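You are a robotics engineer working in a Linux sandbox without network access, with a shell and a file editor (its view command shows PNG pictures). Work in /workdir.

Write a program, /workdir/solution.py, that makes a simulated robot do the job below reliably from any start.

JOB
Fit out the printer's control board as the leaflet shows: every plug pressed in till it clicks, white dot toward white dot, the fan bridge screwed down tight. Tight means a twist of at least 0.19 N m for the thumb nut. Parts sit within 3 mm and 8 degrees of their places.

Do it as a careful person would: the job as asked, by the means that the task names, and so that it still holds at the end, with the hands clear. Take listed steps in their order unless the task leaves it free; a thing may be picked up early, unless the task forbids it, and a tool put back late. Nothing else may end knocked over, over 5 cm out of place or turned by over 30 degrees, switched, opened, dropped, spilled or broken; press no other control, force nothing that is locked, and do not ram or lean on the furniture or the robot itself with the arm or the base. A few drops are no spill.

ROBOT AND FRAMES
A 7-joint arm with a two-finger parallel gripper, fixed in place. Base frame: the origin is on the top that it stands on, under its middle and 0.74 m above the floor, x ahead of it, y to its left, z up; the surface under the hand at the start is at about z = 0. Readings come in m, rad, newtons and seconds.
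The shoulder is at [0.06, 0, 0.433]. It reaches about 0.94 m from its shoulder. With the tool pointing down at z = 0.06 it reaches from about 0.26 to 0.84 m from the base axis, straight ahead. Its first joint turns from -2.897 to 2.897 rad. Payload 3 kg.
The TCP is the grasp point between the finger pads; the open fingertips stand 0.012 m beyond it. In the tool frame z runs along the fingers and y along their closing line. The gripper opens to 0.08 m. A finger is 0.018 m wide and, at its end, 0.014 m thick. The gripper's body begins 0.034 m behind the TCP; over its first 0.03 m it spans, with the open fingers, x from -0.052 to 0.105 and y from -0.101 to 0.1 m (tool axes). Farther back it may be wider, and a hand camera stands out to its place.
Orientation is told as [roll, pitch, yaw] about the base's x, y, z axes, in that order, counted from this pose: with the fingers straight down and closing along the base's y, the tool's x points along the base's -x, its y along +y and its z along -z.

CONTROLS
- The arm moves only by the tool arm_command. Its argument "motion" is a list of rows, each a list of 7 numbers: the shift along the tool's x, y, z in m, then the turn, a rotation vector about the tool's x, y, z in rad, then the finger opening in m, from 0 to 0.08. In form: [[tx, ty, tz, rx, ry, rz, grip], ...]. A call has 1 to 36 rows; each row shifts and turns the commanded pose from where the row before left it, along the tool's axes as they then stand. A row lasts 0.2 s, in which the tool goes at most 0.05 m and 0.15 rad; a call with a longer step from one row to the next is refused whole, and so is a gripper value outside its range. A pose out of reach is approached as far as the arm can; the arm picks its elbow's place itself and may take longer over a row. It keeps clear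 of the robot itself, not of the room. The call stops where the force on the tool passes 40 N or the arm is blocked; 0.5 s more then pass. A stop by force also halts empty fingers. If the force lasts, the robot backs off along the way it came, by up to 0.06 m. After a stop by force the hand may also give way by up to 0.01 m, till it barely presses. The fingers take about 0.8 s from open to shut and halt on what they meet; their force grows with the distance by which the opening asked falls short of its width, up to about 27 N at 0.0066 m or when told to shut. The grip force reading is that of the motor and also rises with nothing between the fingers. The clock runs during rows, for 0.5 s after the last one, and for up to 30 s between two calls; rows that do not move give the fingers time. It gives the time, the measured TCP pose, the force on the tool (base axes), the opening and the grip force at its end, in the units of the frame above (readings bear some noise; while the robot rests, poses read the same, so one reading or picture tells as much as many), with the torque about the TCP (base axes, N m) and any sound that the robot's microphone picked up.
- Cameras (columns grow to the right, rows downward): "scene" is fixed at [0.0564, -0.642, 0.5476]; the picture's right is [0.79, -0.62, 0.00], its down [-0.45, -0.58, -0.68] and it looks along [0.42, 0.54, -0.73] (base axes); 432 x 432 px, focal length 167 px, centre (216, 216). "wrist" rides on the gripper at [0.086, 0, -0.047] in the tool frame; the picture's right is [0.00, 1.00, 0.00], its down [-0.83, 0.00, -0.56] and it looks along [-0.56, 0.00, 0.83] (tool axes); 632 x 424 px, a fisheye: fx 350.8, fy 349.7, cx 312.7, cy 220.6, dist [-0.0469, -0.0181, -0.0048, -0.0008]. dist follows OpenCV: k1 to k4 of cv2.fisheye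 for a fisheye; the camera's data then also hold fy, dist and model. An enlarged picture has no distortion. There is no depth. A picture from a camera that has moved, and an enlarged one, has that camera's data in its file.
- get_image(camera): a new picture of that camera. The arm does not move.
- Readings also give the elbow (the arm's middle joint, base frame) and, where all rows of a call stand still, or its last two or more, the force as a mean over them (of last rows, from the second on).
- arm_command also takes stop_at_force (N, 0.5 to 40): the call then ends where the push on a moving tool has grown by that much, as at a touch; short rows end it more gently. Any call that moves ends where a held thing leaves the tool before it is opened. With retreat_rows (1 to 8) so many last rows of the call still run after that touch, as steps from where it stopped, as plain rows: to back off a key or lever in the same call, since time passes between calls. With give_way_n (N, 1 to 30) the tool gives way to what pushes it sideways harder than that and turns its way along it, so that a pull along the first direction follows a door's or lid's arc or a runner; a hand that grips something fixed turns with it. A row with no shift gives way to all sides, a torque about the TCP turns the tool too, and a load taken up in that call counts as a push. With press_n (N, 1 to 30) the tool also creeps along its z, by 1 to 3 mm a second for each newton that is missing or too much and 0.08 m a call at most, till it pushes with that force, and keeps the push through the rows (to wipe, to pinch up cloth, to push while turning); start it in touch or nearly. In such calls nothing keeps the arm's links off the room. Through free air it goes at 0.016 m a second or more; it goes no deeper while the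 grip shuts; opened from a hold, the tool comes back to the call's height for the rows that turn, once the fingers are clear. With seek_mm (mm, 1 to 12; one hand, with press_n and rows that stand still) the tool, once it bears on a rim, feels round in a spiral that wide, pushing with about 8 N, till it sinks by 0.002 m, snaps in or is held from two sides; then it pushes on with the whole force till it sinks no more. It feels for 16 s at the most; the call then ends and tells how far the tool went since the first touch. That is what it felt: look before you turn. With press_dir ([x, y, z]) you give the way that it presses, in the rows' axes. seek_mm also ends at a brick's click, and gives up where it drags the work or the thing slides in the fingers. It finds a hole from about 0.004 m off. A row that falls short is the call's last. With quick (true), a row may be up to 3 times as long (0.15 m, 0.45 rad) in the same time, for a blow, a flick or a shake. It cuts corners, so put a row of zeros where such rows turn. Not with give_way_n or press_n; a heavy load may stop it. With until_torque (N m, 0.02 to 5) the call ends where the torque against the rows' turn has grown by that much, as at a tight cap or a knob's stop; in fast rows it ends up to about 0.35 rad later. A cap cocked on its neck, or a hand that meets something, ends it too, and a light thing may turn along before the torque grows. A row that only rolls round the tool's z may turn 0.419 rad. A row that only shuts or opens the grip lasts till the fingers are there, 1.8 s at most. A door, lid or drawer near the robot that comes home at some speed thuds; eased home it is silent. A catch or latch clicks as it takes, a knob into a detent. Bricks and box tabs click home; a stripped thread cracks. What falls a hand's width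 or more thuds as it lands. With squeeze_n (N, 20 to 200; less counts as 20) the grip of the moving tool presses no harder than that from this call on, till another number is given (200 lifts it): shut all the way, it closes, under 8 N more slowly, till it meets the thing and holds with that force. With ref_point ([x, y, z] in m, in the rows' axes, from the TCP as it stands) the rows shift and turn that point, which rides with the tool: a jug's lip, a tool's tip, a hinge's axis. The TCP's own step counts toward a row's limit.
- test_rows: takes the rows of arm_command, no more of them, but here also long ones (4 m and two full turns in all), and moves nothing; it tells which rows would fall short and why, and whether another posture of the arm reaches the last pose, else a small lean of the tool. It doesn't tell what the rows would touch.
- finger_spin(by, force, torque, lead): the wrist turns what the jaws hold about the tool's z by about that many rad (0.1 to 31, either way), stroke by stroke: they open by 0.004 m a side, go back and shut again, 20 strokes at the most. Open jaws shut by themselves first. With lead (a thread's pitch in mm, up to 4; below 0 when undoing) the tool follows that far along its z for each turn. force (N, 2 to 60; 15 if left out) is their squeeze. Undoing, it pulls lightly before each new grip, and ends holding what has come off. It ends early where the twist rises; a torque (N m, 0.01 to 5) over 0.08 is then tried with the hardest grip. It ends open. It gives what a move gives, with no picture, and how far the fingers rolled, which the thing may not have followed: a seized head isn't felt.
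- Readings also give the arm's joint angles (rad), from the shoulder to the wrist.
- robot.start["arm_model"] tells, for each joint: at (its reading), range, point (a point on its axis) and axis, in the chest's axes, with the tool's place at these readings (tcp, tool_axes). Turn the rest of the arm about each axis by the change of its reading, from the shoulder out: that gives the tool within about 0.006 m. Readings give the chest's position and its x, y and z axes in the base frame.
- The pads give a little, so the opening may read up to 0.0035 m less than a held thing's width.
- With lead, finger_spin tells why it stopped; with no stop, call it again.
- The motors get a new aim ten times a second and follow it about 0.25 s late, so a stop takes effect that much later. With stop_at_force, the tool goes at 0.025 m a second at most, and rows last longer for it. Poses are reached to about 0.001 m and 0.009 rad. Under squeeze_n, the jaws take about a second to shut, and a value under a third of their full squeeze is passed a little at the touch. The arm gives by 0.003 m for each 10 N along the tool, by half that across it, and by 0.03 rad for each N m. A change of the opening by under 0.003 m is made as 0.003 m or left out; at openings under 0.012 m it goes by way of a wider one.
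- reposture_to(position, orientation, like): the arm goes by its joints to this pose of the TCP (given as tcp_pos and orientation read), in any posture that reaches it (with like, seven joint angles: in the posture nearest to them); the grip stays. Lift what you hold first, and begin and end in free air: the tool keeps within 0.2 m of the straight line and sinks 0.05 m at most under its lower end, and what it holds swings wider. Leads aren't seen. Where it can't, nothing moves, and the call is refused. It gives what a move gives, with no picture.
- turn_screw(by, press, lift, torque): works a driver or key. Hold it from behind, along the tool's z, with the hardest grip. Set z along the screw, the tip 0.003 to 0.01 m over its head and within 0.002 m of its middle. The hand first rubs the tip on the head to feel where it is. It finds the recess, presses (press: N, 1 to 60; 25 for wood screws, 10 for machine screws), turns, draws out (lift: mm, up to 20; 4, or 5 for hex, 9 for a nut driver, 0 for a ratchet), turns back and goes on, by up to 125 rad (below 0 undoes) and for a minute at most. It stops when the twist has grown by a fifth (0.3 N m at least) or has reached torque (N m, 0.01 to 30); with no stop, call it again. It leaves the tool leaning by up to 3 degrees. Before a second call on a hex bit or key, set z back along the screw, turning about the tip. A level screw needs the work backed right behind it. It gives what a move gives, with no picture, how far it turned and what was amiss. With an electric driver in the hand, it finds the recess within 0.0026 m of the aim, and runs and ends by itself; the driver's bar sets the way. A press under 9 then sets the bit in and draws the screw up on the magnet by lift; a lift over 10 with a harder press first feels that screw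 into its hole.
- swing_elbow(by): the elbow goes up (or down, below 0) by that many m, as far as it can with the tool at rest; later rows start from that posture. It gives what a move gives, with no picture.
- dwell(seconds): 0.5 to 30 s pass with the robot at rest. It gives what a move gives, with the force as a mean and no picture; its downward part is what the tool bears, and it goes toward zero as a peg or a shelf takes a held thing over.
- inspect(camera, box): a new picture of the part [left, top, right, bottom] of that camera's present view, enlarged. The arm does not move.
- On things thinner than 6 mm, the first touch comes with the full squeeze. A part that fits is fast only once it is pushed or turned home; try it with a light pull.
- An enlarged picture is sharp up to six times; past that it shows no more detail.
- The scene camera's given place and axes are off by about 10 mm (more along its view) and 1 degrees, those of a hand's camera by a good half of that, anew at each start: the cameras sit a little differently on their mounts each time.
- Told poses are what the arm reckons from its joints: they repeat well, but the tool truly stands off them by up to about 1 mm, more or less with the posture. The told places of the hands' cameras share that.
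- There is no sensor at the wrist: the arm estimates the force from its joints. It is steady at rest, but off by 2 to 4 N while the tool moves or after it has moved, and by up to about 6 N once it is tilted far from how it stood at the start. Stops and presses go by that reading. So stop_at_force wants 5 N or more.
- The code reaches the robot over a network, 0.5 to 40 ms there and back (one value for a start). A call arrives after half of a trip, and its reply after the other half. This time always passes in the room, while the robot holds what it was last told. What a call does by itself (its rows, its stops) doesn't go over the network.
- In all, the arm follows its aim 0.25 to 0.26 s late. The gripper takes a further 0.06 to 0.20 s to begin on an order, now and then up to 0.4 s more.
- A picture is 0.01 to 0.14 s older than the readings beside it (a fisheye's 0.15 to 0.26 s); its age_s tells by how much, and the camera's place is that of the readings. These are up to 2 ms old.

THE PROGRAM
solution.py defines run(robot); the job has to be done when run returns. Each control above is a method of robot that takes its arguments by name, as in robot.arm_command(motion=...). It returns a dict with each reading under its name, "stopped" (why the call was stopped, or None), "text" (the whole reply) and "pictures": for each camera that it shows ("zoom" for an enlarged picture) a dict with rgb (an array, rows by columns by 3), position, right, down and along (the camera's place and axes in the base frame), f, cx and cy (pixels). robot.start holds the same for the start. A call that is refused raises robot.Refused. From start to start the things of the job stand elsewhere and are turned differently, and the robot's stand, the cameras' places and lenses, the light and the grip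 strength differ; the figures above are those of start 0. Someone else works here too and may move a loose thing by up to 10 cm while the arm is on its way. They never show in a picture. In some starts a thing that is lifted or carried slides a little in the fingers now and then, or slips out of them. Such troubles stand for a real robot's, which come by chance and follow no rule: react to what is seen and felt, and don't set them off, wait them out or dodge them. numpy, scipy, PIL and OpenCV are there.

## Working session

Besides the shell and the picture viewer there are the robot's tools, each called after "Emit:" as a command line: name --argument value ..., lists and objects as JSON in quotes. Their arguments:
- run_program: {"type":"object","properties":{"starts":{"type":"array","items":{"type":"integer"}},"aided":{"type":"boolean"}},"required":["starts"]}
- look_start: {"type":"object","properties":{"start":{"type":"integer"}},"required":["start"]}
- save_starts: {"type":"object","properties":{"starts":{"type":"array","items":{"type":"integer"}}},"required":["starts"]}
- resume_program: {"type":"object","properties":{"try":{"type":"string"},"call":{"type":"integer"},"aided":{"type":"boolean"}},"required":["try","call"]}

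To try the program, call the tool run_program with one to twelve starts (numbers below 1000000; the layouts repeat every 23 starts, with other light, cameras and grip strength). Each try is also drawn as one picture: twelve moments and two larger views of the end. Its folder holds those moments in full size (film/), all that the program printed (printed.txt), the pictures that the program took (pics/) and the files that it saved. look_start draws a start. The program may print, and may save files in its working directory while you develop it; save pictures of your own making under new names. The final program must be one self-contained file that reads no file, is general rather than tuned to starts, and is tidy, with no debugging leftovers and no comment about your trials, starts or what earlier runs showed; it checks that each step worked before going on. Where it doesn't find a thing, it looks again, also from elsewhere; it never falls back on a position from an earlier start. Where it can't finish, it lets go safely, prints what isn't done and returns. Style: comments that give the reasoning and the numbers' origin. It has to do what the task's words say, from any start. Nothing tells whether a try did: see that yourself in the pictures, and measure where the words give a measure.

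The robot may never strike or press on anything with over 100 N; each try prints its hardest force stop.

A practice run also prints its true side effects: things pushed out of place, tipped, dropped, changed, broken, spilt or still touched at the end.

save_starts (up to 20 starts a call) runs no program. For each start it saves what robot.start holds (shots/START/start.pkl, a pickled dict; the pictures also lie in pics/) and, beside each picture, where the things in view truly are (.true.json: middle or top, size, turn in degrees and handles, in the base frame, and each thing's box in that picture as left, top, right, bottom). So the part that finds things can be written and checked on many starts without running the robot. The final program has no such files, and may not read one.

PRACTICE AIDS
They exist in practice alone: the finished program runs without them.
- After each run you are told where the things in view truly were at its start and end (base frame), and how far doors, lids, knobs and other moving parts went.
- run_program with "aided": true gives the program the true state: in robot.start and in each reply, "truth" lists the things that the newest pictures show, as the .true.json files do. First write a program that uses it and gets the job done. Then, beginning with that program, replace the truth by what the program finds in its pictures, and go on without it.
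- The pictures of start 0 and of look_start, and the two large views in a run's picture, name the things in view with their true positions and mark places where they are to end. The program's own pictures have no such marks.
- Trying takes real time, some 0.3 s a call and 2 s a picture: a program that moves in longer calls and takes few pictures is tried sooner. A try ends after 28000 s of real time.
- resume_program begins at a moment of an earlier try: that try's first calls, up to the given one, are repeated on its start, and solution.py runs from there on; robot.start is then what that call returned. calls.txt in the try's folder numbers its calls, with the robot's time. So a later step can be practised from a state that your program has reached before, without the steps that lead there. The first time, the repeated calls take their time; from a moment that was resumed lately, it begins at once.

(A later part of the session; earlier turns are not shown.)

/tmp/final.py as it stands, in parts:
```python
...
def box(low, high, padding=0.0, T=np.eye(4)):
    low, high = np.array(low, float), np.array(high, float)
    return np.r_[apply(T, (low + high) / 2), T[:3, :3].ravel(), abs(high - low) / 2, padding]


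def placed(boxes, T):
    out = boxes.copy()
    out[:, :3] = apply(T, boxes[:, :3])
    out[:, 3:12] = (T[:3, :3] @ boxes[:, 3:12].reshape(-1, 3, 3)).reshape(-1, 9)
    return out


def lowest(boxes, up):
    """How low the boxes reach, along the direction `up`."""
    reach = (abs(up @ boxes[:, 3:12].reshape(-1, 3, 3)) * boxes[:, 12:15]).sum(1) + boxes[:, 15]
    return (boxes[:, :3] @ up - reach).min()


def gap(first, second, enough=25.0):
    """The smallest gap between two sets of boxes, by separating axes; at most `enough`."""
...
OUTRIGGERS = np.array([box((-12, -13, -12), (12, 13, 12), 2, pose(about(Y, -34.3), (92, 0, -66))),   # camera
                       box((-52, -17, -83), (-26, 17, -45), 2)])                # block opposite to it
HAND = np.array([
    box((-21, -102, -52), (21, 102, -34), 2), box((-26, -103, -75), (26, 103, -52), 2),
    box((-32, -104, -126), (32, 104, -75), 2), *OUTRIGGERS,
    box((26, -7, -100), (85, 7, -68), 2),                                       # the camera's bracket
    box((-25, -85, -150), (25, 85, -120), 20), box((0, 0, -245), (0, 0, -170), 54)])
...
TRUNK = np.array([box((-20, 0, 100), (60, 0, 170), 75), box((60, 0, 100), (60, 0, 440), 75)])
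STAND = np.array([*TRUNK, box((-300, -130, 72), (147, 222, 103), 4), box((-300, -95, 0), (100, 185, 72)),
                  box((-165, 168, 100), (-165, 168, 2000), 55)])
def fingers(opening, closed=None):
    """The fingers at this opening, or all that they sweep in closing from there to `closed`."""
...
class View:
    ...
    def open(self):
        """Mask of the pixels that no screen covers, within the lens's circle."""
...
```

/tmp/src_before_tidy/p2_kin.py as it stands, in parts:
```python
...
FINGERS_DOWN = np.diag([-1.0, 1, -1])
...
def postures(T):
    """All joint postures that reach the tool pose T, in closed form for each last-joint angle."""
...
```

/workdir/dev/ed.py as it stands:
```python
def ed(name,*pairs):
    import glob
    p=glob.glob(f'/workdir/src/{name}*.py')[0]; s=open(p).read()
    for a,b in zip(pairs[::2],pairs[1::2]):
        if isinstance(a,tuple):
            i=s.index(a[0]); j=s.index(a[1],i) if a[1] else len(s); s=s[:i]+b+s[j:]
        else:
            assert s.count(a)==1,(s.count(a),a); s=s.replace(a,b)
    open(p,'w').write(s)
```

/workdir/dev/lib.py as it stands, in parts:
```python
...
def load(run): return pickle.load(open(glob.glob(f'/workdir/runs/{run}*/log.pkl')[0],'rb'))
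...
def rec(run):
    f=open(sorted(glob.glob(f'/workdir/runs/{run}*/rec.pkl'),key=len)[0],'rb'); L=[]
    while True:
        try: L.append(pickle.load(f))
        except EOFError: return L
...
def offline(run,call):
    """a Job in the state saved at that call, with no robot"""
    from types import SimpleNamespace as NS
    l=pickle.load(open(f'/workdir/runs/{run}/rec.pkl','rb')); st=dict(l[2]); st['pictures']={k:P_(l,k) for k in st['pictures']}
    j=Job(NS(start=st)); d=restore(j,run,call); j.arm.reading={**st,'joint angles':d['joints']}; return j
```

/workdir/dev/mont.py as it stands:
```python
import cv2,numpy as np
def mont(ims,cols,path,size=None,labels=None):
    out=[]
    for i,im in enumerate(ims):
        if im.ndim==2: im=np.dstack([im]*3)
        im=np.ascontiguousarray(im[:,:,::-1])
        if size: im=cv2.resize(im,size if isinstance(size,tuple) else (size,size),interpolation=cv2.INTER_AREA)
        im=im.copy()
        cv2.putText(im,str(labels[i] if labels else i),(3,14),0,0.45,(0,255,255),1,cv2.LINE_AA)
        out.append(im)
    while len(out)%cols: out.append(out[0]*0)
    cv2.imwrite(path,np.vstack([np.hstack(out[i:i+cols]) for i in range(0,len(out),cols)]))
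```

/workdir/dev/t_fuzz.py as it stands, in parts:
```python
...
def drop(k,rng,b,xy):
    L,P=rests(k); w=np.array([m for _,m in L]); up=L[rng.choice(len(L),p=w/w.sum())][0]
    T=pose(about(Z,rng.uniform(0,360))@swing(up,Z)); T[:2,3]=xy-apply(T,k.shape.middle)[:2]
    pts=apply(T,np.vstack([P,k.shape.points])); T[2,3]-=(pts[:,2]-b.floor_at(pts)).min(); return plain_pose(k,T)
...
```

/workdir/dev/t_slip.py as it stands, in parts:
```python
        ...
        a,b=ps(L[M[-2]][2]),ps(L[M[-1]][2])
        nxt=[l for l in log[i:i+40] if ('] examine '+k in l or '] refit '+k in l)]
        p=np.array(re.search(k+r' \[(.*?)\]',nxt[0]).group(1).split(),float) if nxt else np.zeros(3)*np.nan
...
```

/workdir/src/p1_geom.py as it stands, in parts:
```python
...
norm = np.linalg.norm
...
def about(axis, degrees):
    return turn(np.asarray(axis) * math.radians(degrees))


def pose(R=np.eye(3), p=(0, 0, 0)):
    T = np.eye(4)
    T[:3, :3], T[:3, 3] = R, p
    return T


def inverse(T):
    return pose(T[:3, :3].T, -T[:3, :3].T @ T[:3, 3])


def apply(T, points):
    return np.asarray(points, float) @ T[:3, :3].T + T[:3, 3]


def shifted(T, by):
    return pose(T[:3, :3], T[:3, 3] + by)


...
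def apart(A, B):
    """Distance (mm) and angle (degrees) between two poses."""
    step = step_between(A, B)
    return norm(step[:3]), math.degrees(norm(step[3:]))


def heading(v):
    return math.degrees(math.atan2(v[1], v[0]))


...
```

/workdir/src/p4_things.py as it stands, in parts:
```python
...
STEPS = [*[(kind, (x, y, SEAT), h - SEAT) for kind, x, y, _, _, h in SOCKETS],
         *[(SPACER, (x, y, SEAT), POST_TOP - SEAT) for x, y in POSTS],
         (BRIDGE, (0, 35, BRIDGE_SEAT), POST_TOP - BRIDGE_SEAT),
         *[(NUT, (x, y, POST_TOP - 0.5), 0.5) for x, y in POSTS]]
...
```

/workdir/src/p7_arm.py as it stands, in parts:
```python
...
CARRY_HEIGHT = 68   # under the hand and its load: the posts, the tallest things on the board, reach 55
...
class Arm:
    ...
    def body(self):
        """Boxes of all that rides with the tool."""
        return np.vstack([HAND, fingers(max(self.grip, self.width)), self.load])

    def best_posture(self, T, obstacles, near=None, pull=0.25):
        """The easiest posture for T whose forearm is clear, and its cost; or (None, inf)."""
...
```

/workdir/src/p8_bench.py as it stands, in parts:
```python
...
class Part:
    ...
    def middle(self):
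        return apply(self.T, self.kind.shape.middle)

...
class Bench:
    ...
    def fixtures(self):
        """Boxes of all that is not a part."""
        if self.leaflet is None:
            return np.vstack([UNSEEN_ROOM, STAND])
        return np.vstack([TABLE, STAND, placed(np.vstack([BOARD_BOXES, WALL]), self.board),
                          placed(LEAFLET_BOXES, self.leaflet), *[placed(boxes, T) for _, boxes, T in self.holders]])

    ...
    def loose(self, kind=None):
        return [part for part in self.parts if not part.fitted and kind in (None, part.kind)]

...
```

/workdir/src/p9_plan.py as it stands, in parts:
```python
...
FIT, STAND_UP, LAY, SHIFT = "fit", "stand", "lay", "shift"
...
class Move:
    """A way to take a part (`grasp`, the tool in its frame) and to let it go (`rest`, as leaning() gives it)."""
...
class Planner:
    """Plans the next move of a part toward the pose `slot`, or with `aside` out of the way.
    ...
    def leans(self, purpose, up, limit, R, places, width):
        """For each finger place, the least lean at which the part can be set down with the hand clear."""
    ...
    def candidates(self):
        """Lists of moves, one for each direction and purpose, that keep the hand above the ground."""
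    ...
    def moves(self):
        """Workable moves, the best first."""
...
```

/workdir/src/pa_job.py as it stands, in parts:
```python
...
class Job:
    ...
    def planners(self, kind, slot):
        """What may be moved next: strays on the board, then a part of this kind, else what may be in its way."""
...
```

```bash
cd /workdir/dev; sed -i "s/'\] examine '+k in l or '\] refit '+k in l/'] examine '+k+' [' in l or '] refit '+k+' [' in l/" t_slip.py; python t_slip.py | sed 's/\. / /g; s/  */ /g' | cut -c1-170 | tail -n +7
```

```text
/024_start6 701 spacer fit arm_co at [601 392 72.] moved [-0 -0 44.] rot 0 z [ 0 0 -1.] y [-1 0.2] flew [-2 -0.] 2 ff 40
025_start14 214 blue drive lay repost at [532 378 90.] moved [-62 24 6.] rot 17 z [-0.3 -0.2 -1 ] y [-0.5 0.9] flew [-17 30.] 35 ff 35
025_start25 700 thumb nut fit arm_co at [ 167 -336 85.] moved [ 0 0 68.] rot 0 z [ 0 0 -1.] y [ 0.9 -0.5] flew [-22 16.] 27 ff 43
025_start33 567 relay lay repost at [ -62 -357 87.] moved [-13 -12 -2.] rot 15 z [ 0.2 -0.1 -1 ] y [0.2 1 ] flew [-92 -79.] 121 ff 40
033_start14 311 green plug stand repost at [372 164 102.] moved [18 55 -1.] rot 27 z [-0.6 -0.1 -0.8] y [-0.8 0.1] flew [ -40 -142.] 148 ff 34
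033_start14 580 relay fit repost at [458 196 88.] moved [ 5 -30 0.] rot 22 z [ 0 -0 -1.] y [-0.9 -0.5] flew [-47 -32.] 56 ff 34
034_start38 208 blue drive stand repost at [394 343 90.] moved [-7 5 2.] rot 63 z [-0.7 0.4 -0.7] y [-0.2 0.8] flew [ 80 152.] 172 ff 44
034_start38 293 gold drive fit repost at [538 159 89.] moved [ 11 -52 1.] rot 37 z [-0 0 -1.] y [-1 -0.3] flew [ 0 10.] 10 ff 44
034_start38 356 green plug stand arm_co at [482 346 61.] moved [ 0 0 -29.] rot 0 z [-0.3 -0.5 -0.8] y [ 0.9 -0.5] flew [103 19.] 105 ff 44
034_start38 434 green plug lay arm_co at [ 424 -118 83.] moved [ 0 0 69.] rot 0 z [ 0 -0 -1.] y [0.3 1 ] flew [23 26.] 35 ff 44
034_start38 484 green plug stand repost at [335 296 83.] moved [14 -3 0.] rot 44 z [-0.2 -0.6 -0.8] y [ 0.2 -0.8] flew [-61 -35.] 70 ff 44
034_start38 550 green plug fit arm_co at [ 383 -270 87.] moved [-1 0 67.] rot 0 z [-0 -0 -1.] y [-1 -0.2] flew [-1 0.] 1 ff 43
034_start39 183 blue drive fit repost at [486 212 92.] moved [ 18 -56 -1.] rot 29 z [ 0 0 -1.] y [-0.6 -0.8] flew [65 38.] 75 ff 45
034_start39 313 green plug lay repost at [326 237 96.] moved [29 50 10.] rot 28 z [-0 -0.1 -1 ] y [-1 -0.1] flew [-17 168.] 168 ff 45
034_start39 597 wireless m fit arm_co at [ 312 -199 101.] moved [ 0 0 61.] rot 0 z [-0 -0 -1.] y [-0.7 0.7] flew [-25 1.] 25 ff 45
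034_start40 320 green plug fit repost at [532 411 88.] moved [ 23 -12 -0.] rot 20 z [-0 0 -1.] y [-1 -0.] flew [-13 33.] 36 ff 26
034_start40 333 green plug stand repost at [544 397 93.] moved [ 13 -31 -11.] rot 62 z [-0.6 -0.1 -0.8] y [ 0.2 -1 ] flew [-65 -62.] 90 ff 26
034_start40 451 green plug fit repost at [484 252 97.] moved [38 3 6.] rot 19 z [ 0 -0 -1.] y [-0.5 -0.9] flew [-72 -50.] 88 ff 26
034_start40 482 green plug fit repost at [421 249 89.] moved [39 9 2.] rot 30 z [-0 -0 -1.] y [-0.9 0.4] flew [ 0 14.] 14 ff 26
034_start43 144 blue drive stand arm_co at [399 433 87.] moved [-0 -0 68.] rot 0 z [ 0.4 -0.7 -0.6] y [-0.9 -0.5] flew [-15 34.] 37 ff 31
034_start43 669 relay fit repost at [522 269 87.] moved [ 2 -68 0.] rot 61 z [-0 0 -1.] y [-1 0.3] flew [20 85.] 88 ff 31
034_start43 893 thumb nut fit arm_co at [695 366 71.] moved [ 0 0 53.] rot 0 z [ 0 -0 -1.] y [-0.2 -1 ] flew [ 5 13.] 14 ff 31
034_start44 96 blue drive fit repost at [ 284 -387 92.] moved [27 62 2.] rot 8 z [-0 -0 -1.] y [-1 0.] flew [-23 24.] 33 ff 36
034_start44 112 blue drive fit repost at [ 267 -369 105.] moved [ 16 -10 14.] rot 134 z [ 0.4 0.3 -0.8] y [0.8 0.3] flew [107 -89.] 139 ff 35
034_start44 253 blue drive stand repost at [ 20 -438 93.] moved [ 22 -46 5.] rot 72 z [ 0.5 0.4 -0.8] y [-0.6 0.8] flew [-2 -8.] 9 ff 35
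034_start44 352 green plug lay arm_co at [ 104 -610 45.] moved [ -0 0 -43.] rot 0 z [-0 0 -1.] y [0 1.] flew [2 0.] 2 ff 34
034_start44 445 green plug lay repost at [ 86 -673 79.] moved [33 50 0.] rot 56 z [-0 0 -1.] y [0.8 0.5] flew [ 18 -26.] 32 ff 35
034_start69 155 blue drive fit repost at [ 425 -237 93.] moved [42 43 1.] rot 13 z [-0 -0 -1.] y [-0.7 -0.7] flew [-131 188.] 229 ff 36
034_start69 439 green plug stand arm_co at [ 381 -531 70.] moved [ -1 1 -20.] rot 0 z [ 0.1 0.6 -0.8] y [-1 0.2] flew [-10 -33.] 34 ff 36
034_start69 528 red fuse fit arm_co at [ 369 -534 86.] moved [ 0 0 69.] rot 0 z [ 0.6 0.5 -0.7] y [ 0.6 -0.8] flew [23 -3.] 23 ff 36
035_start29 78 blue drive stand arm_co at [ 77 459 88.] moved [ 0 -0 69.] rot 0 z [ 0.6 -0.5 -0.6] y [-0.6 -0.8] flew [-74 49.] 89 ff 42
035_start29 255 blue drive shift arm_co at [167 121 64.] moved [ 0 -0 47.] rot 0 z [-0.6 0 -0.8] y [0 1.] flew [-1 -4.] 5 ff 42
035_start29 463 green plug fit arm_co at [519 159 86.] moved [-0 -0 66.] rot 0 z [ 0 0 -1.] y [-0 1.] flew [-0 -0.] 0 ff 42
035_start29 476 green plug fit repost at [459 209 85.] moved [-60 50 -1.] rot 1 z [-0 0 -1.] y [ 0 -1.] flew [ 28 -99.] 103 ff 42
035_start29 634 yellow fus fit repost at [555 159 91.] moved [-45 35 4.] rot 36 z [-0.4 -0.5 -0.8] y [-0.9 0.1] flew [-41 -26.] 48 ff 42
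035_start39 451 red fuse fit repost at [410 330 89.] moved [ -2 -15 3.] rot 18 z [-0.8 -0.1 -0.6] y [-0.3 0.9] flew [-6 -5.] 8 ff 45
035_start44 275 gold drive fit repost at [ 254 -536 92.] moved [27 17 1.] rot 14 z [ 0 -0 -1.] y [1 0.3] flew [111 -8.] 112 ff 35
035_start44 521 red fuse lay arm_co at [ -16 -541 72.] moved [ 1 0 -11.] rot 0 z [ 0 -0 -1.] y [0.9 0.3] flew [21 20.] 29 ff 35
035_start44 678 wireless m fit repost at [ 240 -815 100.] moved [ 0 -0 0.] rot 0 z [-0.1 -0.5 -0.9] y [-1 0.1] flew [-10 -2.] 10 ff 0
```

```bash
cd /workdir; grep -h REFUSED runs/03[345]*/log.txt runs/025*/log.txt | sed -E 's/([0-9]\.[0-9]{3})[0-9]+/\1/g' | cut -c1-420 | awk 'NR%3==1' | head -14; cat dev/t_fuzz.py; ls runs/033_start14/state runs/035_start37/state runs/033_start31/state
```

```text
REFUSED reposture_to {'position': [0.171, 0.039, 0.086], 'orientation': [-3.753e-19, -0.628, -3.036], 'like': [-0.699, 0.512, 0.518, 2.981, -0.886, 0.524, -2.457]} from [-0.387, 0.422, 0.522, 2.73, -0.546, 0.443, -2.88] it found no way there; nothing moved
REFUSED reposture_to {'position': [0.526, 0.190, 0.088], 'orientation': [-2.471e-06, -0.628, -0.003], 'like': [0.439, 0.608, -0.058, 2.218, -2.493, 0.336, -3.418]} from [-0.072, 0.635, 0.487, 2.279, -1.424, 0.398, -2.7] it found no way there; nothing moved
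REFUSED reposture_to {'position': [0.198, 0.018, 0.082], 'orientation': [0.004, -0.207, -2.984], 'like': [-0.275, 0.474, -0.011, 2.901, -2.077, 0.099, -1.497]} from [-0.276, 0.454, 0.066, 2.868, -1.829, 0.129, -1.756] it found no way there; nothing moved
REFUSED reposture_to {'position': [0.201, 0.019, 0.083], 'orientation': [0.002, 0.678, 0.158], 'like': [-0.516, 0.465, 0.408, 2.908, -0.629, 0.579, 0.422]} from [-0.527, 0.414, 0.452, 2.913, -0.545, 0.611, 0.358] it found no way there; nothing moved
REFUSED reposture_to {'position': [0.201, 0.019, 0.083], 'orientation': [0.002, 0.678, 0.158], 'like': [0.783, 0.461, -0.398, 2.912, 0.590, 0.565, -0.417]} from [0.609, 0.333, -0.236, 2.876, 0.34, 0.695, -0.524] it found no way there; nothing moved
REFUSED reposture_to {'position': [0.200, 0.018, 0.081], 'orientation': [1.381e-16, -0.209, 2.932], 'like': [-0.424, 0.503, 0.043, 2.880, -2.132, 0.067, -1.177]} from [-0.295, 0.436, 0.007, 2.864, -1.918, 0.194, -1.129] it found no way there; nothing moved
REFUSED reposture_to {'position': [0.034, 0.406, 0.096], 'orientation': [0.0, 1.047, 2.443], 'like': [2.115, 0.799, -0.254, 1.994, -0.341, 1.306, -0.337]} from [2.018, 0.764, -0.154, 2.037, -0.429, 1.274, -0.553] it found no way there; nothing moved
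REFUSED reposture_to {'position': [-0.011, 0.508, 0.188], 'orientation': [0.022, 0.949, 3.062], 'like': [2.134, 0.590, -0.182, 2.001, -0.754, 1.225, -0.577]} from [2.059, 0.539, -0.171, 2.054, -0.709, 1.19, -0.492] it found no way there; nothing moved
REFUSED reposture_to {'position': [-0.012, 0.509, 0.161], 'orientation': [0.029, 0.940, 3.066], 'like': [2.022, 0.645, -0.066, 1.970, -0.808, 1.230, -0.526]} from [1.984, 0.581, -0.024, 1.995, -0.829, 1.271, -0.536] it found no way there; nothing moved
REFUSED reposture_to {'position': [-0.012, 0.507, 0.109], 'orientation': [0.037, 0.943, 3.069], 'like': [2.055, 0.772, -0.105, 1.917, -0.792, 1.167, -0.492]} from [1.974, 0.707, -0.017, 1.939, -0.84, 1.227, -0.487] it found no way there; nothing moved
REFUSED reposture_to {'position': [0.172, 0.039, 0.086], 'orientation': [-1.578e-16, -0.628, 3.141], 'like': [-0.846, 0.552, 0.571, 2.977, -0.945, 0.545, -2.377]} from [-0.571, 0.48, 0.513, 2.847, -0.593, 0.513, -1.946] it found no way there; nothing moved
REFUSED reposture_to {'position': [0.167, 0.038, 0.083], 'orientation': [9.291e-18, 0.837, -1.486e-16], 'like': [0.605, 0.489, -0.249, 2.887, 0.587, 0.693, -0.297]} from [0.482, 0.457, -0.154, 2.836, 0.412, 0.654, -0.623] it found no way there; nothing moved
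REFUSED reposture_to {'position': [0.167, 0.038, 0.083], 'orientation': [9.291e-18, 0.837, -1.486e-16], 'like': [0.527, 0.479, -0.197, 2.892, 0.531, 0.673, -0.257]} from [0.627, -0.033, -0.176, 2.756, -0.283, 1.115, -0.859] it found no way there; nothing moved
REFUSED reposture_to {'position': [0.167, 0.038, 0.083], 'orientation': [9.291e-18, 0.837, -1.486e-16], 'like': [0.527, 0.479, -0.197, 2.892, 0.531, 0.673, -0.257]} from [0.48, -0.04, -0.012, 2.768, -0.269, 1.112, -0.857] it found no way there; nothing moved
"""t_fuzz.py N [seed0]: a wanted part dropped at a random place in a saved state; plans only"""
from lib import *
import lib
from multiprocessing import Pool
from scipy.spatial import ConvexHull
np.set_printoptions(precision=2,suppress=True,linewidth=200)
STATES=sorted(glob.glob('/workdir/runs/03[34]_*/state/*.pkl')+glob.glob('/workdir/runs/025_*/state/*.pkl'))
@functools.cache
def rests(k):
    P=np.vstack([k.shape.corners]+([stack((circle(7),0))] if k is NUT else [])); H=ConvexHull(P); out={}
    v=k.boxes[:,12:15].prod(1); com=(k.boxes[:,:3]*v[:,None]).sum(0)/v.sum()
    for s,e in zip(H.simplices,H.equations):
        q=com-(e[:3]@com+e[3])*e[:3]; w=np.linalg.lstsq(np.vstack([P[s].T,np.ones(3)]),np.r_[q,1],rcond=None)[0]
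        on=P[abs(P@e[:3]+e[3])<.01]; R=swing(Z,e[:3]); h=ConvexHull((on-q)@R[:,:2]); m=(-h.equations[:,2]).min()/abs(e[:3]@com+e[3])
        if w.min()>-1e-6 and m>0.1: out[tuple((-e[:3]).round(2))]=(-e[:3],min(m,1.5))
    return list(out.values()),P
def drop(k,rng,b,xy):
    L,P=rests(k); w=np.array([m for _,m in L]); up=L[rng.choice(len(L),p=w/w.sum())][0]
    T=pose(about(Z,rng.uniform(0,360))@swing(up,Z)); T[:2,3]=xy-apply(T,k.shape.middle)[:2]
    pts=apply(T,np.vstack([P,k.shape.points])); T[2,3]-=(pts[:,2]-b.floor_at(pts)).min(); return plain_pose(k,T)
def case(seed):
    rng=np.random.default_rng(seed)
    while True:
        f=STATES[rng.integers(len(STATES))]; j=offline(f.split('/')[3],int(os.path.basename(f)[:-4])); b=j.bench
        if j.done<18 and b.loose(STEPS[j.done][0]): break
    k,place,depth=STEPS[j.done]; slot=b.board@pose(p=place); P=b.loose(k)[0]; a=P.middle; b.failed_grips=[]; j.arm.grip=60
    for _ in range(500):
        xy=(a+rng.choice([0,rng.uniform(),rng.uniform()])*(slot[:3,3]-a))[:2]+rng.normal(size=2)*(10 if k is BRIDGE else 35)
        P.T=drop(k,rng,b,xy)
        if gap(P.boxes,b.obstacles(but=[P])[1:])>-0.5 and (k is not BRIDGE or P.T[2,2]>0.9): break
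    P.moves=0; return j,P,slot,f
def sim(seed):
    j,P,slot,f=case(seed); b=j.bench; k0=P.kind; t=time.time()
    out=f"{seed} {f.split('/')[3][1:]} {k0.name[:9]} base{P.middle.round().astype(int)} board{apply(inverse(b.board),P.middle)[:2].round().astype(int)} up{P.T[2,:3].round(1)}: "; ok=False
    for step in range(8):
        m=None
        for pl in j.planners(k0,slot):
            m=next(pl.moves(),None)
            if m: break
        if m is None: out+=f'NONE r={norm((P.middle-SHOULDER)[:2]):.0f}'; break
        Q=j.part=pl.part; k=Q.kind
        out+=(f'({k.name[:3]})' if pl.aside else '')+f'{m.purpose}{m.lean or ""}[{m.cost:.0f}]{"s"*int(pl.slack/1.5)} '
        if m.purpose is FIT: ok=True; break
        up=m.goal[:3,:3].T@Z; up=max(rests(k)[0],key=lambda r:r[0]@m.up)[0] if not k.round else m.up
        Q.T=pose(swing(m.goal[:3,:3]@up,Z)@m.goal[:3,:3],m.goal[:3,3]); Q.T[2,3]-=apply(Q.T,k.shape.corners)[:,2].min(); Q.moves+=1; Q.T=plain_pose(k,Q.T)
    return ok,step,out+f' t={time.time()-t:.0f}'
if __name__=='__main__':
    s0=int(sys.argv[2]) if len(sys.argv)>2 else 0; n=0
    with Pool(2) as Pl:
        for ok,step,o in Pl.imap(sim,range(s0,s0+int(sys.argv[1])) if ',' not in sys.argv[1] else eval(sys.argv[1])):
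            n+=not ok
            if not ok or step>2 or os.environ.get('V'): print('  ' if ok else '!!',o,flush=True)
    print('fails',n)
runs/033_start14/state:
145.pkl
202.pkl
261.pkl
301.pkl
311.pkl
319.pkl
361.pkl
402.pkl
46.pkl
462.pkl
514.pkl
553.pkl
580.pkl
622.pkl
648.pkl
674.pkl
698.pkl
720.pkl
741.pkl
788.pkl
835.pkl
87.pkl

runs/033_start31/state:
108.pkl
163.pkl
202.pkl
245.pkl
257.pkl
266.pkl
272.pkl
278.pkl
284.pkl
49.pkl

runs/035_start37/state:
148.pkl
204.pkl
264.pkl
307.pkl
350.pkl
396.pkl
460.pkl
47.pkl
513.pkl
544.pkl
585.pkl
619.pkl
644.pkl
668.pkl
690.pkl
711.pkl
760.pkl
789.pkl
844.pkl
87.pkl
897.pkl
949.pkl
```

```bash
cd /workdir/dev; cat > t_tr.py <<'E'
from lib import *
def ps(r):
    a=Arm.__new__(Arm); a.reading=r; return a.pose
for run in ['035_start37','033_start14','025_start14','035_start29','033_start31']:
    f=open(f'/workdir/runs/{run}/rec.pkl','rb'); n=-1; last=None
    while True:
        try: l=pickle.load(f)
        except Exception: break
        n+=1
        if 'tcp_pos' not in l[2] or l[0] in('inspect','get_image'): continue
        T=ps(l[2]); g=[round(gap(placed(o[None],T),TRUNK,60),1) for o in OUTRIGGERS]; p=round(gap(placed(HAND,T),STAND[2:3],60),1)
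        if (g[0]<28 or g[1]<27 or p<5) and (last is None or apart(last,T)[0]>1.5): print(run,n,l[0][:4],T[:3,3].round(1),T[2,:3].round(2),g,'plate',p,str(l[2]['stopped'])[:40],np.round(l[2]['contact_force'])); last=T
E
python t_tr.py | sed 's/np.float64//g' | cut -c1-170 | head -50
```

```text
035_start37 401 arm_ [174.8  40.2  85.8] [-0.59  0.01 -0.81] [60, (22.3)] plate 31.4 None [ 2.  0. -0.]
035_start37 404 arm_ [174.5  39.3  20. ] [-0.59  0.01 -0.81] [60, (22.0)] plate 6.0 None [ 1.  0. -0.]
035_start37 406 arm_ [175.3  40.8  88.2] [-0.59  0.01 -0.81] [60, (22.8)] plate 33.2 None [ 2.  0. -2.]
035_start37 768 arm_ [204.8 219.3  18.3] [-0.05 -0.   -1.  ] [60, 60] plate 3.0 None [1. 1. 1.]
033_start14 407 arm_ [174.   40.2  85.7] [-0.59  0.   -0.81] [60, (24.9)] plate 22.9 None [ 0.  1. -1.]
033_start14 409 arm_ [174.9  42.   85.4] [-0.59  0.   -0.81] [60, (26.0)] plate 23.2 None [-0.  0. -1.]
033_start14 794 arm_ [205.1 215.6  18.1] [-0.05 -0.   -1.  ] [60, 60] plate 1.3 None [-1.  0. -0.]
025_start14 384 arm_ [187.7  44.7  80.9] [ 0.7   0.18 -0.69] [(25.4), 60] plate 39.6 None [ 1. -1. -1.]
025_start14 386 arm_ [188.   44.8  93. ] [ 0.7   0.17 -0.69] [(25.6), 60] plate 47.6 None [-1. -0.  0.]
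025_start14 393 arm_ [181.6  48.   95.4] [ 0.73  0.1  -0.67] [(22.3), 60] plate 44.5 None [ 0. -0.  1.]
025_start14 394 arm_ [181.8  48.1 107.9] [ 0.73  0.1  -0.67] [(22.4), 60] plate 53.1 None [ 1. -1. -0.]
025_start14 401 arm_ [179.8  51.5  95.9] [ 0.74  0.11 -0.67] [(21.9), 60] plate 43.7 None [0. 0. 0.]
025_start14 402 arm_ [179.7  51.1 107.6] [ 0.74  0.11 -0.67] [(21.8), 60] plate 51.5 None [-1.  0.  0.]
025_start14 409 arm_ [179.7  52.   96.1] [ 0.74  0.11 -0.67] [(21.9), 60] plate 43.9 None [-1.  0.  1.]
025_start14 410 arm_ [179.6  51.8 107.6] [ 0.73  0.11 -0.67] [(21.5), 60] plate 51.5 None [-1. -1.  0.]
025_start14 417 arm_ [180.   53.   96.3] [ 0.73  0.12 -0.67] [(22.2), 60] plate 44.2 None [0. 0. 1.]
025_start14 418 arm_ [179.2  53.3 107.9] [ 0.73  0.12 -0.67] [(21.4), 60] plate 51.3 None [-1.  0.  1.]
025_start14 425 arm_ [179.3  53.6  95.5] [ 0.74  0.12 -0.67] [(21.8), 60] plate 43.8 None [-0. -0.  1.]
025_start14 426 arm_ [179.2  53.3 107.5] [ 0.74  0.12 -0.67] [(21.5), 60] plate 51.7 None [-0. -1.  0.]
025_start14 433 arm_ [179.2  53.6  96.4] [ 0.73  0.13 -0.67] [(21.2), 60] plate 44.8 None [-1.  0.  0.]
025_start14 434 arm_ [179.   53.5 108. ] [ 0.73  0.13 -0.67] [(21.0), 60] plate 52.1 None [-1.  0.  0.]
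025_start14 441 arm_ [178.9  54.1  96.5] [ 0.73  0.13 -0.67] [(21.4), 60] plate 44.3 None [ 0. -0.  0.]
025_start14 442 arm_ [178.9  54.2 108.1] [ 0.73  0.13 -0.67] [(21.2), 60] plate 52.1 None [ 0. -0. -1.]
025_start14 449 arm_ [179.4  54.6  96.3] [ 0.73  0.12 -0.67] [(21.9), 60] plate 44.4 None [-1. -0.  1.]
025_start14 450 arm_ [179.   54.3 107.4] [ 0.73  0.13 -0.67] [(21.3), 60] plate 51.5 None [-1.  1. -0.]
025_start14 457 arm_ [179.4  53.2  96.2] [ 0.74  0.12 -0.66] [(22.1), 60] plate 44.6 None [-0. -1. -0.]
025_start14 458 arm_ [178.9  53.4 108. ] [ 0.74  0.12 -0.66] [(21.5), 60] plate 51.8 None [-1. -1. -0.]
025_start14 465 arm_ [179.3  53.3  95.9] [ 0.74  0.12 -0.67] [(21.7), 60] plate 44.0 None [ 0.  0. -0.]
025_start14 466 arm_ [179.2  53.5 107.3] [ 0.74  0.12 -0.67] [(21.5), 60] plate 51.4 None [0. 0. 1.]
025_start14 467 repo [179.3  53.2 188.1] [ 0.73  0.12 -0.67] [(21.3), 60] plate 60 None [-1.  1. -0.]
035_start29 253 arm_ [166.6 121.3  16.7] [ 0.59  0.   -0.81] [(37.9), 60] plate 2.7 None [-1. -1. -1.]
035_start29 267 arm_ [173.7 115.3  19.3] [-0.56  0.11 -0.82] [60, (49.4)] plate 1.8 None [-1.  1. -1.]
035_start29 870 arm_ [252.   96.2  17.8] [ 0.  0. -1.] [60, 60] plate 3.7 None [1. 1. 1.]
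```

```bash
cd /workdir/dev; cat > t_edge.py <<'E'
"""t_edge.py RUN CALL x,y x,y ... : wanted part dropped there in 4 random poses"""
from t_fuzz import *
def one(a):
    xy,seed=a; rng=np.random.default_rng(seed)
    j=offline(sys.argv[1],int(sys.argv[2])); b=j.bench; k,place,depth=STEPS[j.done]; slot=b.board@pose(p=place); b.failed_grips=[]; j.arm.grip=60
    P=min(b.loose(k),key=lambda p:norm(p.middle[:2]-xy)); b.parts=[p for p in b.parts if p is P or p.fitted or p.kind is not k]
    P.T=drop(k,rng,b,np.array(xy,float)); t=time.time(); m=None
    for pl in j.planners(k,slot):
        m=next(pl.moves(),None)
        if m: break
    return f'{xy} {k.name[:5]} up{P.T[2,:3].round(1)} '+('NONE' if m is None else f'{m.purpose} aside{pl.aside:d} s{pl.slack} c{m.cost:.1f} w{m.width:.0f} tcp{m.tool[:3,3].round()} up{m.tool[2,:3].round(2)} part@{apply(inverse(m.tool),P.middle).round()} tr{[round(float(gap(placed(o[None],m.tool),TRUNK,60))) for o in OUTRIGGERS]}')+f' t{time.time()-t:.0f}'
if __name__=='__main__':
    with Pool(2) as Pl:
        for o in Pl.imap(one,[(eval(a),s) for a in sys.argv[3:] for s in range(int(os.environ.get('N',4)))]): print(o,flush=True)
E
ls ../runs/025_start33/state | sort -n | head -3; python t_edge.py 025_start33 $(ls ../runs/025_start33/state | sort -n | head -1 | sed 's/.pkl//') 42,-136 42,-125; cat ../runs/037_start102/printed.txt | tail -3; tail -45 ../runs/037_start102/calls.txt | awk '{printf "%s:%s:%s ",$1,$2,substr($4,1,4)}'
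```

```text
54.pkl
109.pkl
151.pkl
(42, -136) blue  up[ 0.  -0.9  0.4] NONE t15
(42, -136) blue  up[ 0.   0.9 -0.3] NONE t14
(42, -136) blue  up[ 0.  -0.9 -0.4] NONE t13
(42, -136) blue  up[ 0.  0. -1.] NONE t15
(42, -125) blue  up[ 0.  -0.9  0.4] NONE t15
(42, -125) blue  up[ 0.   0.9 -0.3] NONE t14
(42, -125) blue  up[ 0.  -0.9 -0.4] NONE t13
(42, -125) blue  up[ 0.  0. -1.] NONE t14
Not finished, as there is no way to take the blue driver. Not fitted: blue driver, gold driver, green plug, green plug, green plug, red fuse, yellow fuse, relay, wireless module, firmware stick, spacer, spacer, fan bridge, thumb nut, thumb nut
223:319.0:arm_ 224:320.3:arm_ 225:321.5:repo 226:322.9:repo 227:322.9:insp 228:324.5:arm_ 229:327.8:arm_ 230:328.9:arm_ 231:330.7:arm_ 232:331.7:repo 233:332.7:repo 234:333.9:repo 235:335.0:repo 236:335.0:insp 237:335.8:arm_ 238:338.5:arm_ 239:338.5:insp 240:339.5:arm_ 241:339.5:insp 242:341.7:arm_ 243:344.2:arm_ 244:346.3:arm_ 245:347.8:arm_ 246:348.8:arm_ 247:349.6:repo 248:349.6:insp 249:364.2:repo 250:366.1:repo 251:366.9:repo 252:366.9:insp 253:368.1:arm_ 254:369.2:arm_ 255:370.7:repo 256:370.7:get_ 257:384.9:repo 258:385.7:repo 259:385.7:insp 260:386.9:arm_ 261:388.4:repo 262:388.4:get_ 263:402.2:repo 264:403.0:repo 265:403.0:insp 266:404.2:arm_ 267:406.0:repo 
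```

```bash
cd /workdir/dev; cat > t_x.py <<'E'
from t_fuzz import *
j=offline('025_start33',54); b=j.bench; arm=j.arm
print('board',b.board[:3,3],heading(b.board[:3,0]),'leaflet',b.leaflet[:3,3])
ob=b.fixtures()
for yaw,pitch in ((90,-36),(270,48),(90,48),(270,-36),(270,42),(270,45)):
  for y in (-140,-150,-160):
    T=pose(about(Z,yaw)@about(Y,pitch)@FINGERS_DOWN,(42,y,17))
    if T[1,2]<0: continue
    P=postures(T)
    print(yaw,pitch,y,'table',lowest(placed(HAND,T),Z).round(1),'hand',[round(float(gap(placed(h[None],T),ob[1:]))) for h in HAND],'tr',[round(float(gap(placed(o[None],T),TRUNK,60))) for o in OUTRIGGERS],len(P),arm.best_posture(T,ob)[1])
E
python t_x.py; cat ../src/p2_kin.py
```

```text
board [ 199.77 -451.3    10.04] -90.02678790180904 leaflet [ 378.19 -589.19   -0.  ]
90 -36 -140 table -1.0 hand [13, 14, 22, 25, -12, 25, 25, 25] tr [60, 47] 76 0.6328373572712771
90 -36 -150 table -1.0 hand [20, 24, 25, 25, -2, 25, 25, 25] tr [60, 57] 63 0.5603971034630253
90 -36 -160 table -1.0 hand [20, 25, 25, 25, 8, 25, 25, 25] tr [60, 60] 52 0.4921512304173927
270 48 -140 table 6.5 hand [12, 20, 25, 7, 25, 12, 25, 25] tr [36, 60] 63 0.6203178466493577
270 48 -150 table 6.5 hand [12, 20, 25, 10, 25, 19, 25, 25] tr [46, 60] 63 0.6064588537774046
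270 48 -160 table 6.5 hand [12, 24, 25, 12, 25, 25, 25, 25] tr [56, 60] 65 0.6066650536806616
270 42 -140 table 13.6 hand [16, 19, 25, 5, 25, 5, 25, 25] tr [25, 60] 59 inf
270 42 -150 table 13.6 hand [16, 25, 25, 6, 25, 11, 25, 25] tr [35, 60] 61 0.6998183716244771
270 42 -160 table 13.6 hand [16, 25, 25, 7, 25, 18, 25, 25] tr [45, 60] 63 0.6494165398924062
270 45 -140 table 10.1 hand [14, 22, 25, 6, 25, 8, 25, 25] tr [31, 60] 63 0.677363637238089
270 45 -150 table 10.1 hand [14, 23, 25, 8, 25, 15, 25, 25] tr [41, 60] 65 0.6333856644879331
270 45 -160 table 10.1 hand [14, 25, 25, 9, 25, 22, 25, 25] tr [51, 60] 64 0.607737345852803
# ----------------------------------------------------------------------------------------------
# The arm's kinematics
# ----------------------------------------------------------------------------------------------

# Link vectors of robot.start["arm_model"] with all joints turned back to zero. There the joint
# axes are z, y, z, y, z, y, z and the tool's axes are the base's.
SHOULDER = np.array([60.0, 0, 433])
UPPER_ARM = np.array([82.5, 0, 316])
FOREARM = np.array([-82.5, 0, 384])
WRIST_TO_TCP = np.array([-88.0, 0, 207])
JOINT_LOW = np.array([-2.862, -1.728, -2.862, 0.105, -2.862, -0.576, -3.648])
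JOINT_HIGH = np.array([2.862, 1.728, 2.862, 3.037, 2.862, 3.124, 2.077])
FINGERS_DOWN = np.diag([-1.0, 1, -1])


def _spin(angles, i, j):
    R = np.zeros(np.shape(angles) + (3, 3))
    R[..., 3 - i - j, 3 - i - j] = 1
    R[..., i, i] = R[..., j, j] = np.cos(angles)
    R[..., j, i] = np.sin(angles)
    R[..., i, j] = -R[..., j, i]
    return R


def spin_y(angles):
    return _spin(angles, 2, 0)


def spin_z(angles):
    return _spin(angles, 0, 1)


def forward(q):
    """Tool pose, elbow and wrist for joint angles q."""
    R = spin_z(q[0]) @ spin_y(q[1]) @ spin_z(q[2])
    elbow = SHOULDER + R @ UPPER_ARM
    R = R @ spin_y(q[3])
    wrist = elbow + R @ FOREARM
    R = R @ spin_z(q[4]) @ spin_y(q[5])
    return pose(R @ spin_z(q[6]), wrist + R @ WRIST_TO_TCP), elbow, wrist


_ROLLS = np.arange(JOINT_LOW[6] + 0.03, JOINT_HIGH[6] - 0.02, 0.04)
_UNROLL = spin_z(-_ROLLS)


def postures(T):
    """All joint postures that reach the tool pose T, in closed form for each last-joint angle."""
    R6 = T[:3, :3] @ _UNROLL
    v6 = (T[:3, 3] - SHOULDER) @ R6 - WRIST_TO_TCP      # shoulder to wrist, in link 6's axes
    upper, fore = norm(UPPER_ARM), norm(FOREARM)
    bend = ((v6 ** 2).sum(1) - upper ** 2 - fore ** 2) / (2 * upper * fore)
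    stretched = math.asin(UPPER_ARM[0] / upper) - math.asin(FOREARM[0] / fore)
    q4 = stretched + np.arccos(np.clip(bend, -1, 1))
    v4 = UPPER_ARM @ spin_y(q4) + FOREARM               # the same line in the forearm's axes
    ratio = v4[:, 2] / np.hypot(v6[:, 0], v6[:, 2])
    i = np.repeat(np.flatnonzero((abs(bend) < 1) & (abs(ratio) < 1)), 2)
    if not len(i):
        return np.zeros((0, 7))
    R6, v6, q4, v4 = R6[i], v6[i], q4[i], v4[i]
    q6 = np.resize([1, -1], len(i)) * np.arccos(ratio[i]) - np.arctan2(v6[:, 0], v6[:, 2])
    v5 = np.einsum("nij,nj->ni", spin_y(q6), v6)
    q5 = np.arctan2(0, v4[:, 0]) - np.arctan2(v5[:, 1], v5[:, 0])
    R3 = R6 @ spin_y(-q6) @ spin_z(-q5) @ spin_y(-q4)
    q = np.c_[np.arctan2(R3[:, 1, 2], R3[:, 0, 2]), np.arccos(np.clip(R3[:, 2, 2], -1, 1)),
              np.arctan2(R3[:, 2, 1], -R3[:, 2, 0]), q4, q5, q6, _ROLLS[i]]
    q = np.vstack([q, q * [1, -1, 1, 1, 1, 1, 1] + [math.pi, 0, math.pi, 0, 0, 0, 0]])
    q[:, :6] = (q[:, :6] + math.pi) % (2 * math.pi) - math.pi
    return q[((q > JOINT_LOW + 0.02) & (q < JOINT_HIGH - 0.02)).all(1)]


def strain(q):
    """How awkward a posture is: joints near their stops, the arm stretched, the elbow swung out."""
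    room = np.minimum(q - JOINT_LOW, JOINT_HIGH - q)
    return (3 * (np.maximum(1 - room / 0.35, 0) ** 2).sum(-1)
            + 3 * np.maximum((1.0 - q[..., 3]) / 0.5, 0) ** 2
            + 0.5 * q[..., 2] ** 2 + 0.15 * q[..., 4] ** 2)
```

```bash
cd /workdir/dev; cat > t_x.py <<'E'
from t_fuzz import *
import collections
j=offline('025_start33',54); b=j.bench; arm=j.arm; rng=np.random.default_rng(0); xy=np.array([42.,-136])
k,place,depth=STEPS[j.done]; slot=b.board@pose(p=place); b.failed_grips=[]; j.arm.grip=60
P=min(b.loose(k),key=lambda p:norm(p.middle[:2]-xy)); b.parts=[p for p in b.parts if p is P or p.fitted or p.kind is not k]
P.T=drop(k,rng,b,xy)
print([(p.kind.name,p.middle.round()) for p in b.parts if norm(p.middle[:2]-xy)<150],[h[2][:3,3] for h in b.holders])
pl=Planner(b,P,slot); C=collections.Counter()
for name in('can_take','can_set_down','first_workable'):
    def w(f,name=name):
        def g(*a): r=f(*a); C[name,bool(r)]+=1; return r
        return g
    setattr(pl,name,w(getattr(pl,name)))
print(list(itertools.islice(pl.moves(),1)),C)
for costs,(purpose,up,limit,T,R,places,widths) in pl.candidates():
    W=T[:3,:3]@R
    if W[1,2]>0.7 and purpose is SHIFT:
        le=pl.leans(purpose,up,limit,R,places,widths.max())
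        print(W[:,2],W[:,0],len(places),widths[0].round(),le.min())
        i=costs.argmin(); m=Move(purpose,up,T,pose(R,places[i]),widths[i],0,0)
        print(m.tool[:3,3],[[round(float(gap(placed(h[None],shifted(m.tool,z*Z)),pl.obstacles))) for h in HAND] for z in (0,30,60)])
E
python t_x.py
```

```text
[('blue driver', array([  42., -136.,   13.])), ('relay', array([  56., -223.,    9.]))] [array([ 170.07, -191.17,   -0.  ]), array([ 136.46, -705.14,   -0.  ])]
[] Counter({('can_take', False): 4783, ('first_workable', False): 325})
[ 0.23  0.71 -0.67] [0.21 0.64 0.74] 63 29.0 0.0
[  41.75 -137.64   16.94] [[-1, -8, 2, 6, 5, 8, 25, 25], [-19, -10, 12, 25, 20, 25, 25, 25], [-8, 9, 25, 25, 25, 25, 25, 25]]
[ 0.08  0.74 -0.67] [0.07 0.67 0.74] 54 29.0 0.0
[  42.23 -137.67   16.94] [[12, 12, 24, 6, -5, 10, 25, 25], [2, 12, 25, 25, 19, 25, 25, 25], [8, 25, 25, 25, 25, 25, 25, 25]]
[-0.08  0.74 -0.67] [-0.07  0.67  0.74] 54 27.0 0.0
[  42.7  -137.57   16.94] [[12, 12, 24, 6, -7, 9, 25, 25], [2, 12, 25, 25, 19, 25, 25, 25], [8, 25, 25, 25, 25, 25, 25, 25]]
[-0.23  0.71 -0.67] [-0.21  0.64  0.74] 63 28.0 0.0
[  42.91 -137.42   16.94] [[-1, -8, 3, 6, -6, 8, 25, 25], [-19, -10, 13, 25, 19, 25, 25, 25], [-8, 10, 25, 25, 25, 25, 25, 25]]
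```

```bash
cd /workdir/dev; sed -i 's/pl=Planner(b,P,slot);/pl=Planner(b,P,slot,alone=True);/' t_x.py; cat >> t_x.py <<'E'
        for mg in (8,3):
            o=m.width+2*mg; print('  sweep',gap(placed(fingers(o,m.width),m.tool),pl.obstacles),[round(float(gap(placed(fingers(o),shifted(m.tool,h*Z)),np.vstack([pl.obstacles,P.boxes]))),1) for h in (0,7,15,25,45,68)])
E
python t_x.py
```

```text
[('blue driver', array([  42., -136.,   13.])), ('relay', array([  56., -223.,    9.]))] [array([ 170.07, -191.17,   -0.  ]), array([ 136.46, -705.14,   -0.  ])]
[] Counter({('can_take', False): 4783, ('first_workable', False): 325})
[ 0.23  0.71 -0.67] [0.21 0.64 0.74] 63 29.0 0.0
[  41.75 -137.64   16.94] [[-1, -8, 2, 6, 6, 8, 25, 25], [-19, -10, 12, 25, 25, 25, 25, 25], [-8, 9, 25, 25, 25, 25, 25, 25]]
  sweep 1.7970980078189314 [1.8, 7.4, 7.4, 2.3, -10.9, -22.4]
  sweep 1.7970980078189314 [1.8, 2.4, 2.4, 3.3, -9.3, -20.9]
[ 0.08  0.74 -0.67] [0.07 0.67 0.74] 54 29.0 0.0
[  42.23 -137.67   16.94] [[12, 12, 25, 6, 6, 10, 25, 25], [2, 12, 25, 25, 25, 25, 25, 25], [8, 25, 25, 25, 25, 25, 25, 25]]
  sweep 1.7970980078189314 [1.8, 7.5, 7.9, 9.5, -3.3, -15.5]
  sweep 1.7970980078189314 [1.8, 2.5, 3.2, 8.8, -2.9, -14.9]
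[-0.08  0.74 -0.67] [-0.07  0.67  0.74] 54 27.0 0.0
[  42.7  -137.57   16.94] [[12, 12, 25, 6, 6, 9, 25, 25], [2, 12, 25, 25, 25, 25, 25, 25], [8, 25, 25, 25, 25, 25, 25, 25]]
  sweep 1.7970980078189314 [1.8, 7.7, 7.8, 9.5, -3.3, -15.5]
  sweep 1.7970980078189314 [1.8, 2.7, 2.8, 8.5, -2.9, -14.9]
[-0.23  0.71 -0.67] [-0.21  0.64  0.74] 63 28.0 0.0
[  42.91 -137.42   16.94] [[-1, -8, 3, 6, 6, 8, 25, 25], [-19, -10, 13, 25, 25, 25, 25, 25], [-8, 10, 25, 25, 25, 25, 25, 25]]
  sweep 1.7970980078189314 [1.8, 7.6, 7.6, 2.2, -11.0, -22.5]
  sweep 1.7970980078189314 [1.8, 2.6, 2.8, 3.3, -9.4, -21.0]
```

```bash
cd /workdir/dev; cp -r ../src ../dev/src_v1; python - <<'E'
from ed import ed
ed('p3', '''def forearm(q):''', '''def lifted(tool, height):
    """The tool raised by so much: straight up, but back along the fingers beside the overhanging plate."""
    beside = gap(box(tool[:3, 3], tool[:3, 3] + 90 * Z)[None], STAND, 35) < 35
    return shifted(tool, height * (tool[:3, 2] / tool[2, 2] if beside else Z))


def forearm(q):''')
ed('p7', '''"""The pose straight over `tool` at which''', '''"""The pose over `tool` at which''',
 'return shifted(tool, max(CARRY_HEIGHT - lowest(placed(self.body(), tool), Z), 12) * Z)', 'return lifted(tool, max(CARRY_HEIGHT - lowest(placed(self.body(), tool), Z), 12))',
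 '(27, 19)', '(27, 22.5)',
 '''"""Move straight to the pose `goal`, `step` mm a row."""''', '''"""Move straight to the pose `goal`, by at most `step` mm or degrees a row."""''',
 'math.ceil(angle / 7)', 'math.ceil(angle / min(step, 7))')
ed('p9', 'placed(HAND, shifted(move.tool, h * Z))', 'placed(HAND, lifted(move.tool, h))',
 'shifted(tool, h * Z)) for h in (0, 7', 'lifted(tool, h)) for h in (0, 7',
 'shifted(move.tool, 20 * Z)] +', 'lifted(move.tool, 20)] +')
E
python t_edge.py 025_start33 54 42,-136 42,-122; python t_edge.py 035_start37 396 167,41 164,41 160,41 157,30
```

```text
(42, -136) blue  up[ 0.  -0.9  0.4] lay aside1 s0.0 c11.1 w22 tcp[  56. -223.   16.] up[-0.25  0.   -0.97] part@[-79. -33.  23.] tr[60, 60] t4
(42, -136) blue  up[ 0.   0.9 -0.3] stand aside0 s0.0 c14.2 w16 tcp[  40. -143.   27.] up[ 0.88  0.   -0.48] part@[-10.   0.  14.] tr[59, 60] t0
(42, -136) blue  up[ 0.  -0.9 -0.4] lay aside1 s0.0 c11.1 w22 tcp[  56. -223.   16.] up[-0.25  0.   -0.97] part@[-78. -33.  25.] tr[60, 60] t4
(42, -136) blue  up[ 0.  0. -1.] lay aside0 s0.0 c14.5 w19 tcp[  42. -140.   32.] up[ 0.78  0.   -0.63] part@[-13.   0.  16.] tr[40, 60] t0
(42, -122) blue  up[ 0.  -0.9  0.4] shift aside0 s0.0 c25.1 w29 tcp[  41. -134.   23.] up[ 0.74  0.   -0.67] part@[ 0. -0. 16.] tr[29, 60] t2
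(42, -122) blue  up[ 0.   0.9 -0.3] shift aside0 s0.0 c20.6 w18 tcp[  41. -132.   20.] up[ 0.74  0.   -0.67] part@[ 0. -0. 14.] tr[27, 60] t1
(42, -122) blue  up[ 0.  -0.9 -0.4] shift aside0 s0.0 c25.7 w30 tcp[  41. -132.   22.] up[ 0.74 -0.   -0.67] part@[-2.  0. 16.] tr[27, 60] t1
(42, -122) blue  up[ 0.  0. -1.] lay aside0 s0.0 c15.0 w25 tcp[  42. -128.   22.] up[ 0.78  0.   -0.63] part@[-4.  0. 11.] tr[28, 60] t0
(167, 41) green up[1. 0. 0.] lay aside0 s0.0 c13.1 w22 tcp[176.  42.  17.] up[-0.54  0.   -0.84] part@[-3.  0. 13.] tr[60, 25] t1
(167, 41) green up[1. 0. 0.] shift aside0 s0.0 c21.8 w20 tcp[173.  44.  20.] up[-0.59 -0.   -0.81] part@[ 2.  1. 14.] tr[60, 27] t2
(167, 41) green up[-1.  0.  0.] lay aside0 s0.0 c12.6 w22 tcp[173.  43.  19.] up[ 0.81  0.   -0.59] part@[-6.  0. 12.] tr[27, 60] t1
(167, 41) green up[ 0. -1.  0.] shift aside0 s0.0 c21.2 w19 tcp[173.  43.  20.] up[-0.59  0.   -0.81] part@[ 2.  1. 14.] tr[60, 27] t1
(164, 41) green up[1. 0. 0.] lay aside0 s0.0 c15.1 w22 tcp[173.  42.  19.] up[-0.59  0.   -0.81] part@[-0. -0. 15.] tr[60, 24] t1
(164, 41) green up[1. 0. 0.] NONE t15
(164, 41) green up[-1.  0.  0.] lay aside0 s0.0 c13.8 w22 tcp[167.  42.  22.] up[ 0.84  0.   -0.54] part@[-10.   0.  11.] tr[27, 60] t1
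(164, 41) green up[ 0. -1.  0.] NONE t13
(160, 41) green up[1. 0. 0.] NONE t15
(160, 41) green up[1. 0. 0.] NONE t15
(160, 41) green up[-1.  0.  0.] NONE t16
(160, 41) green up[ 0. -1.  0.] NONE t12
(157, 30) green up[1. 0. 0.] NONE t15
(157, 30) green up[1. 0. 0.] NONE t15
(157, 30) green up[-1.  0.  0.] NONE t15
(157, 30) green up[ 0. -1.  0.] NONE t12
```

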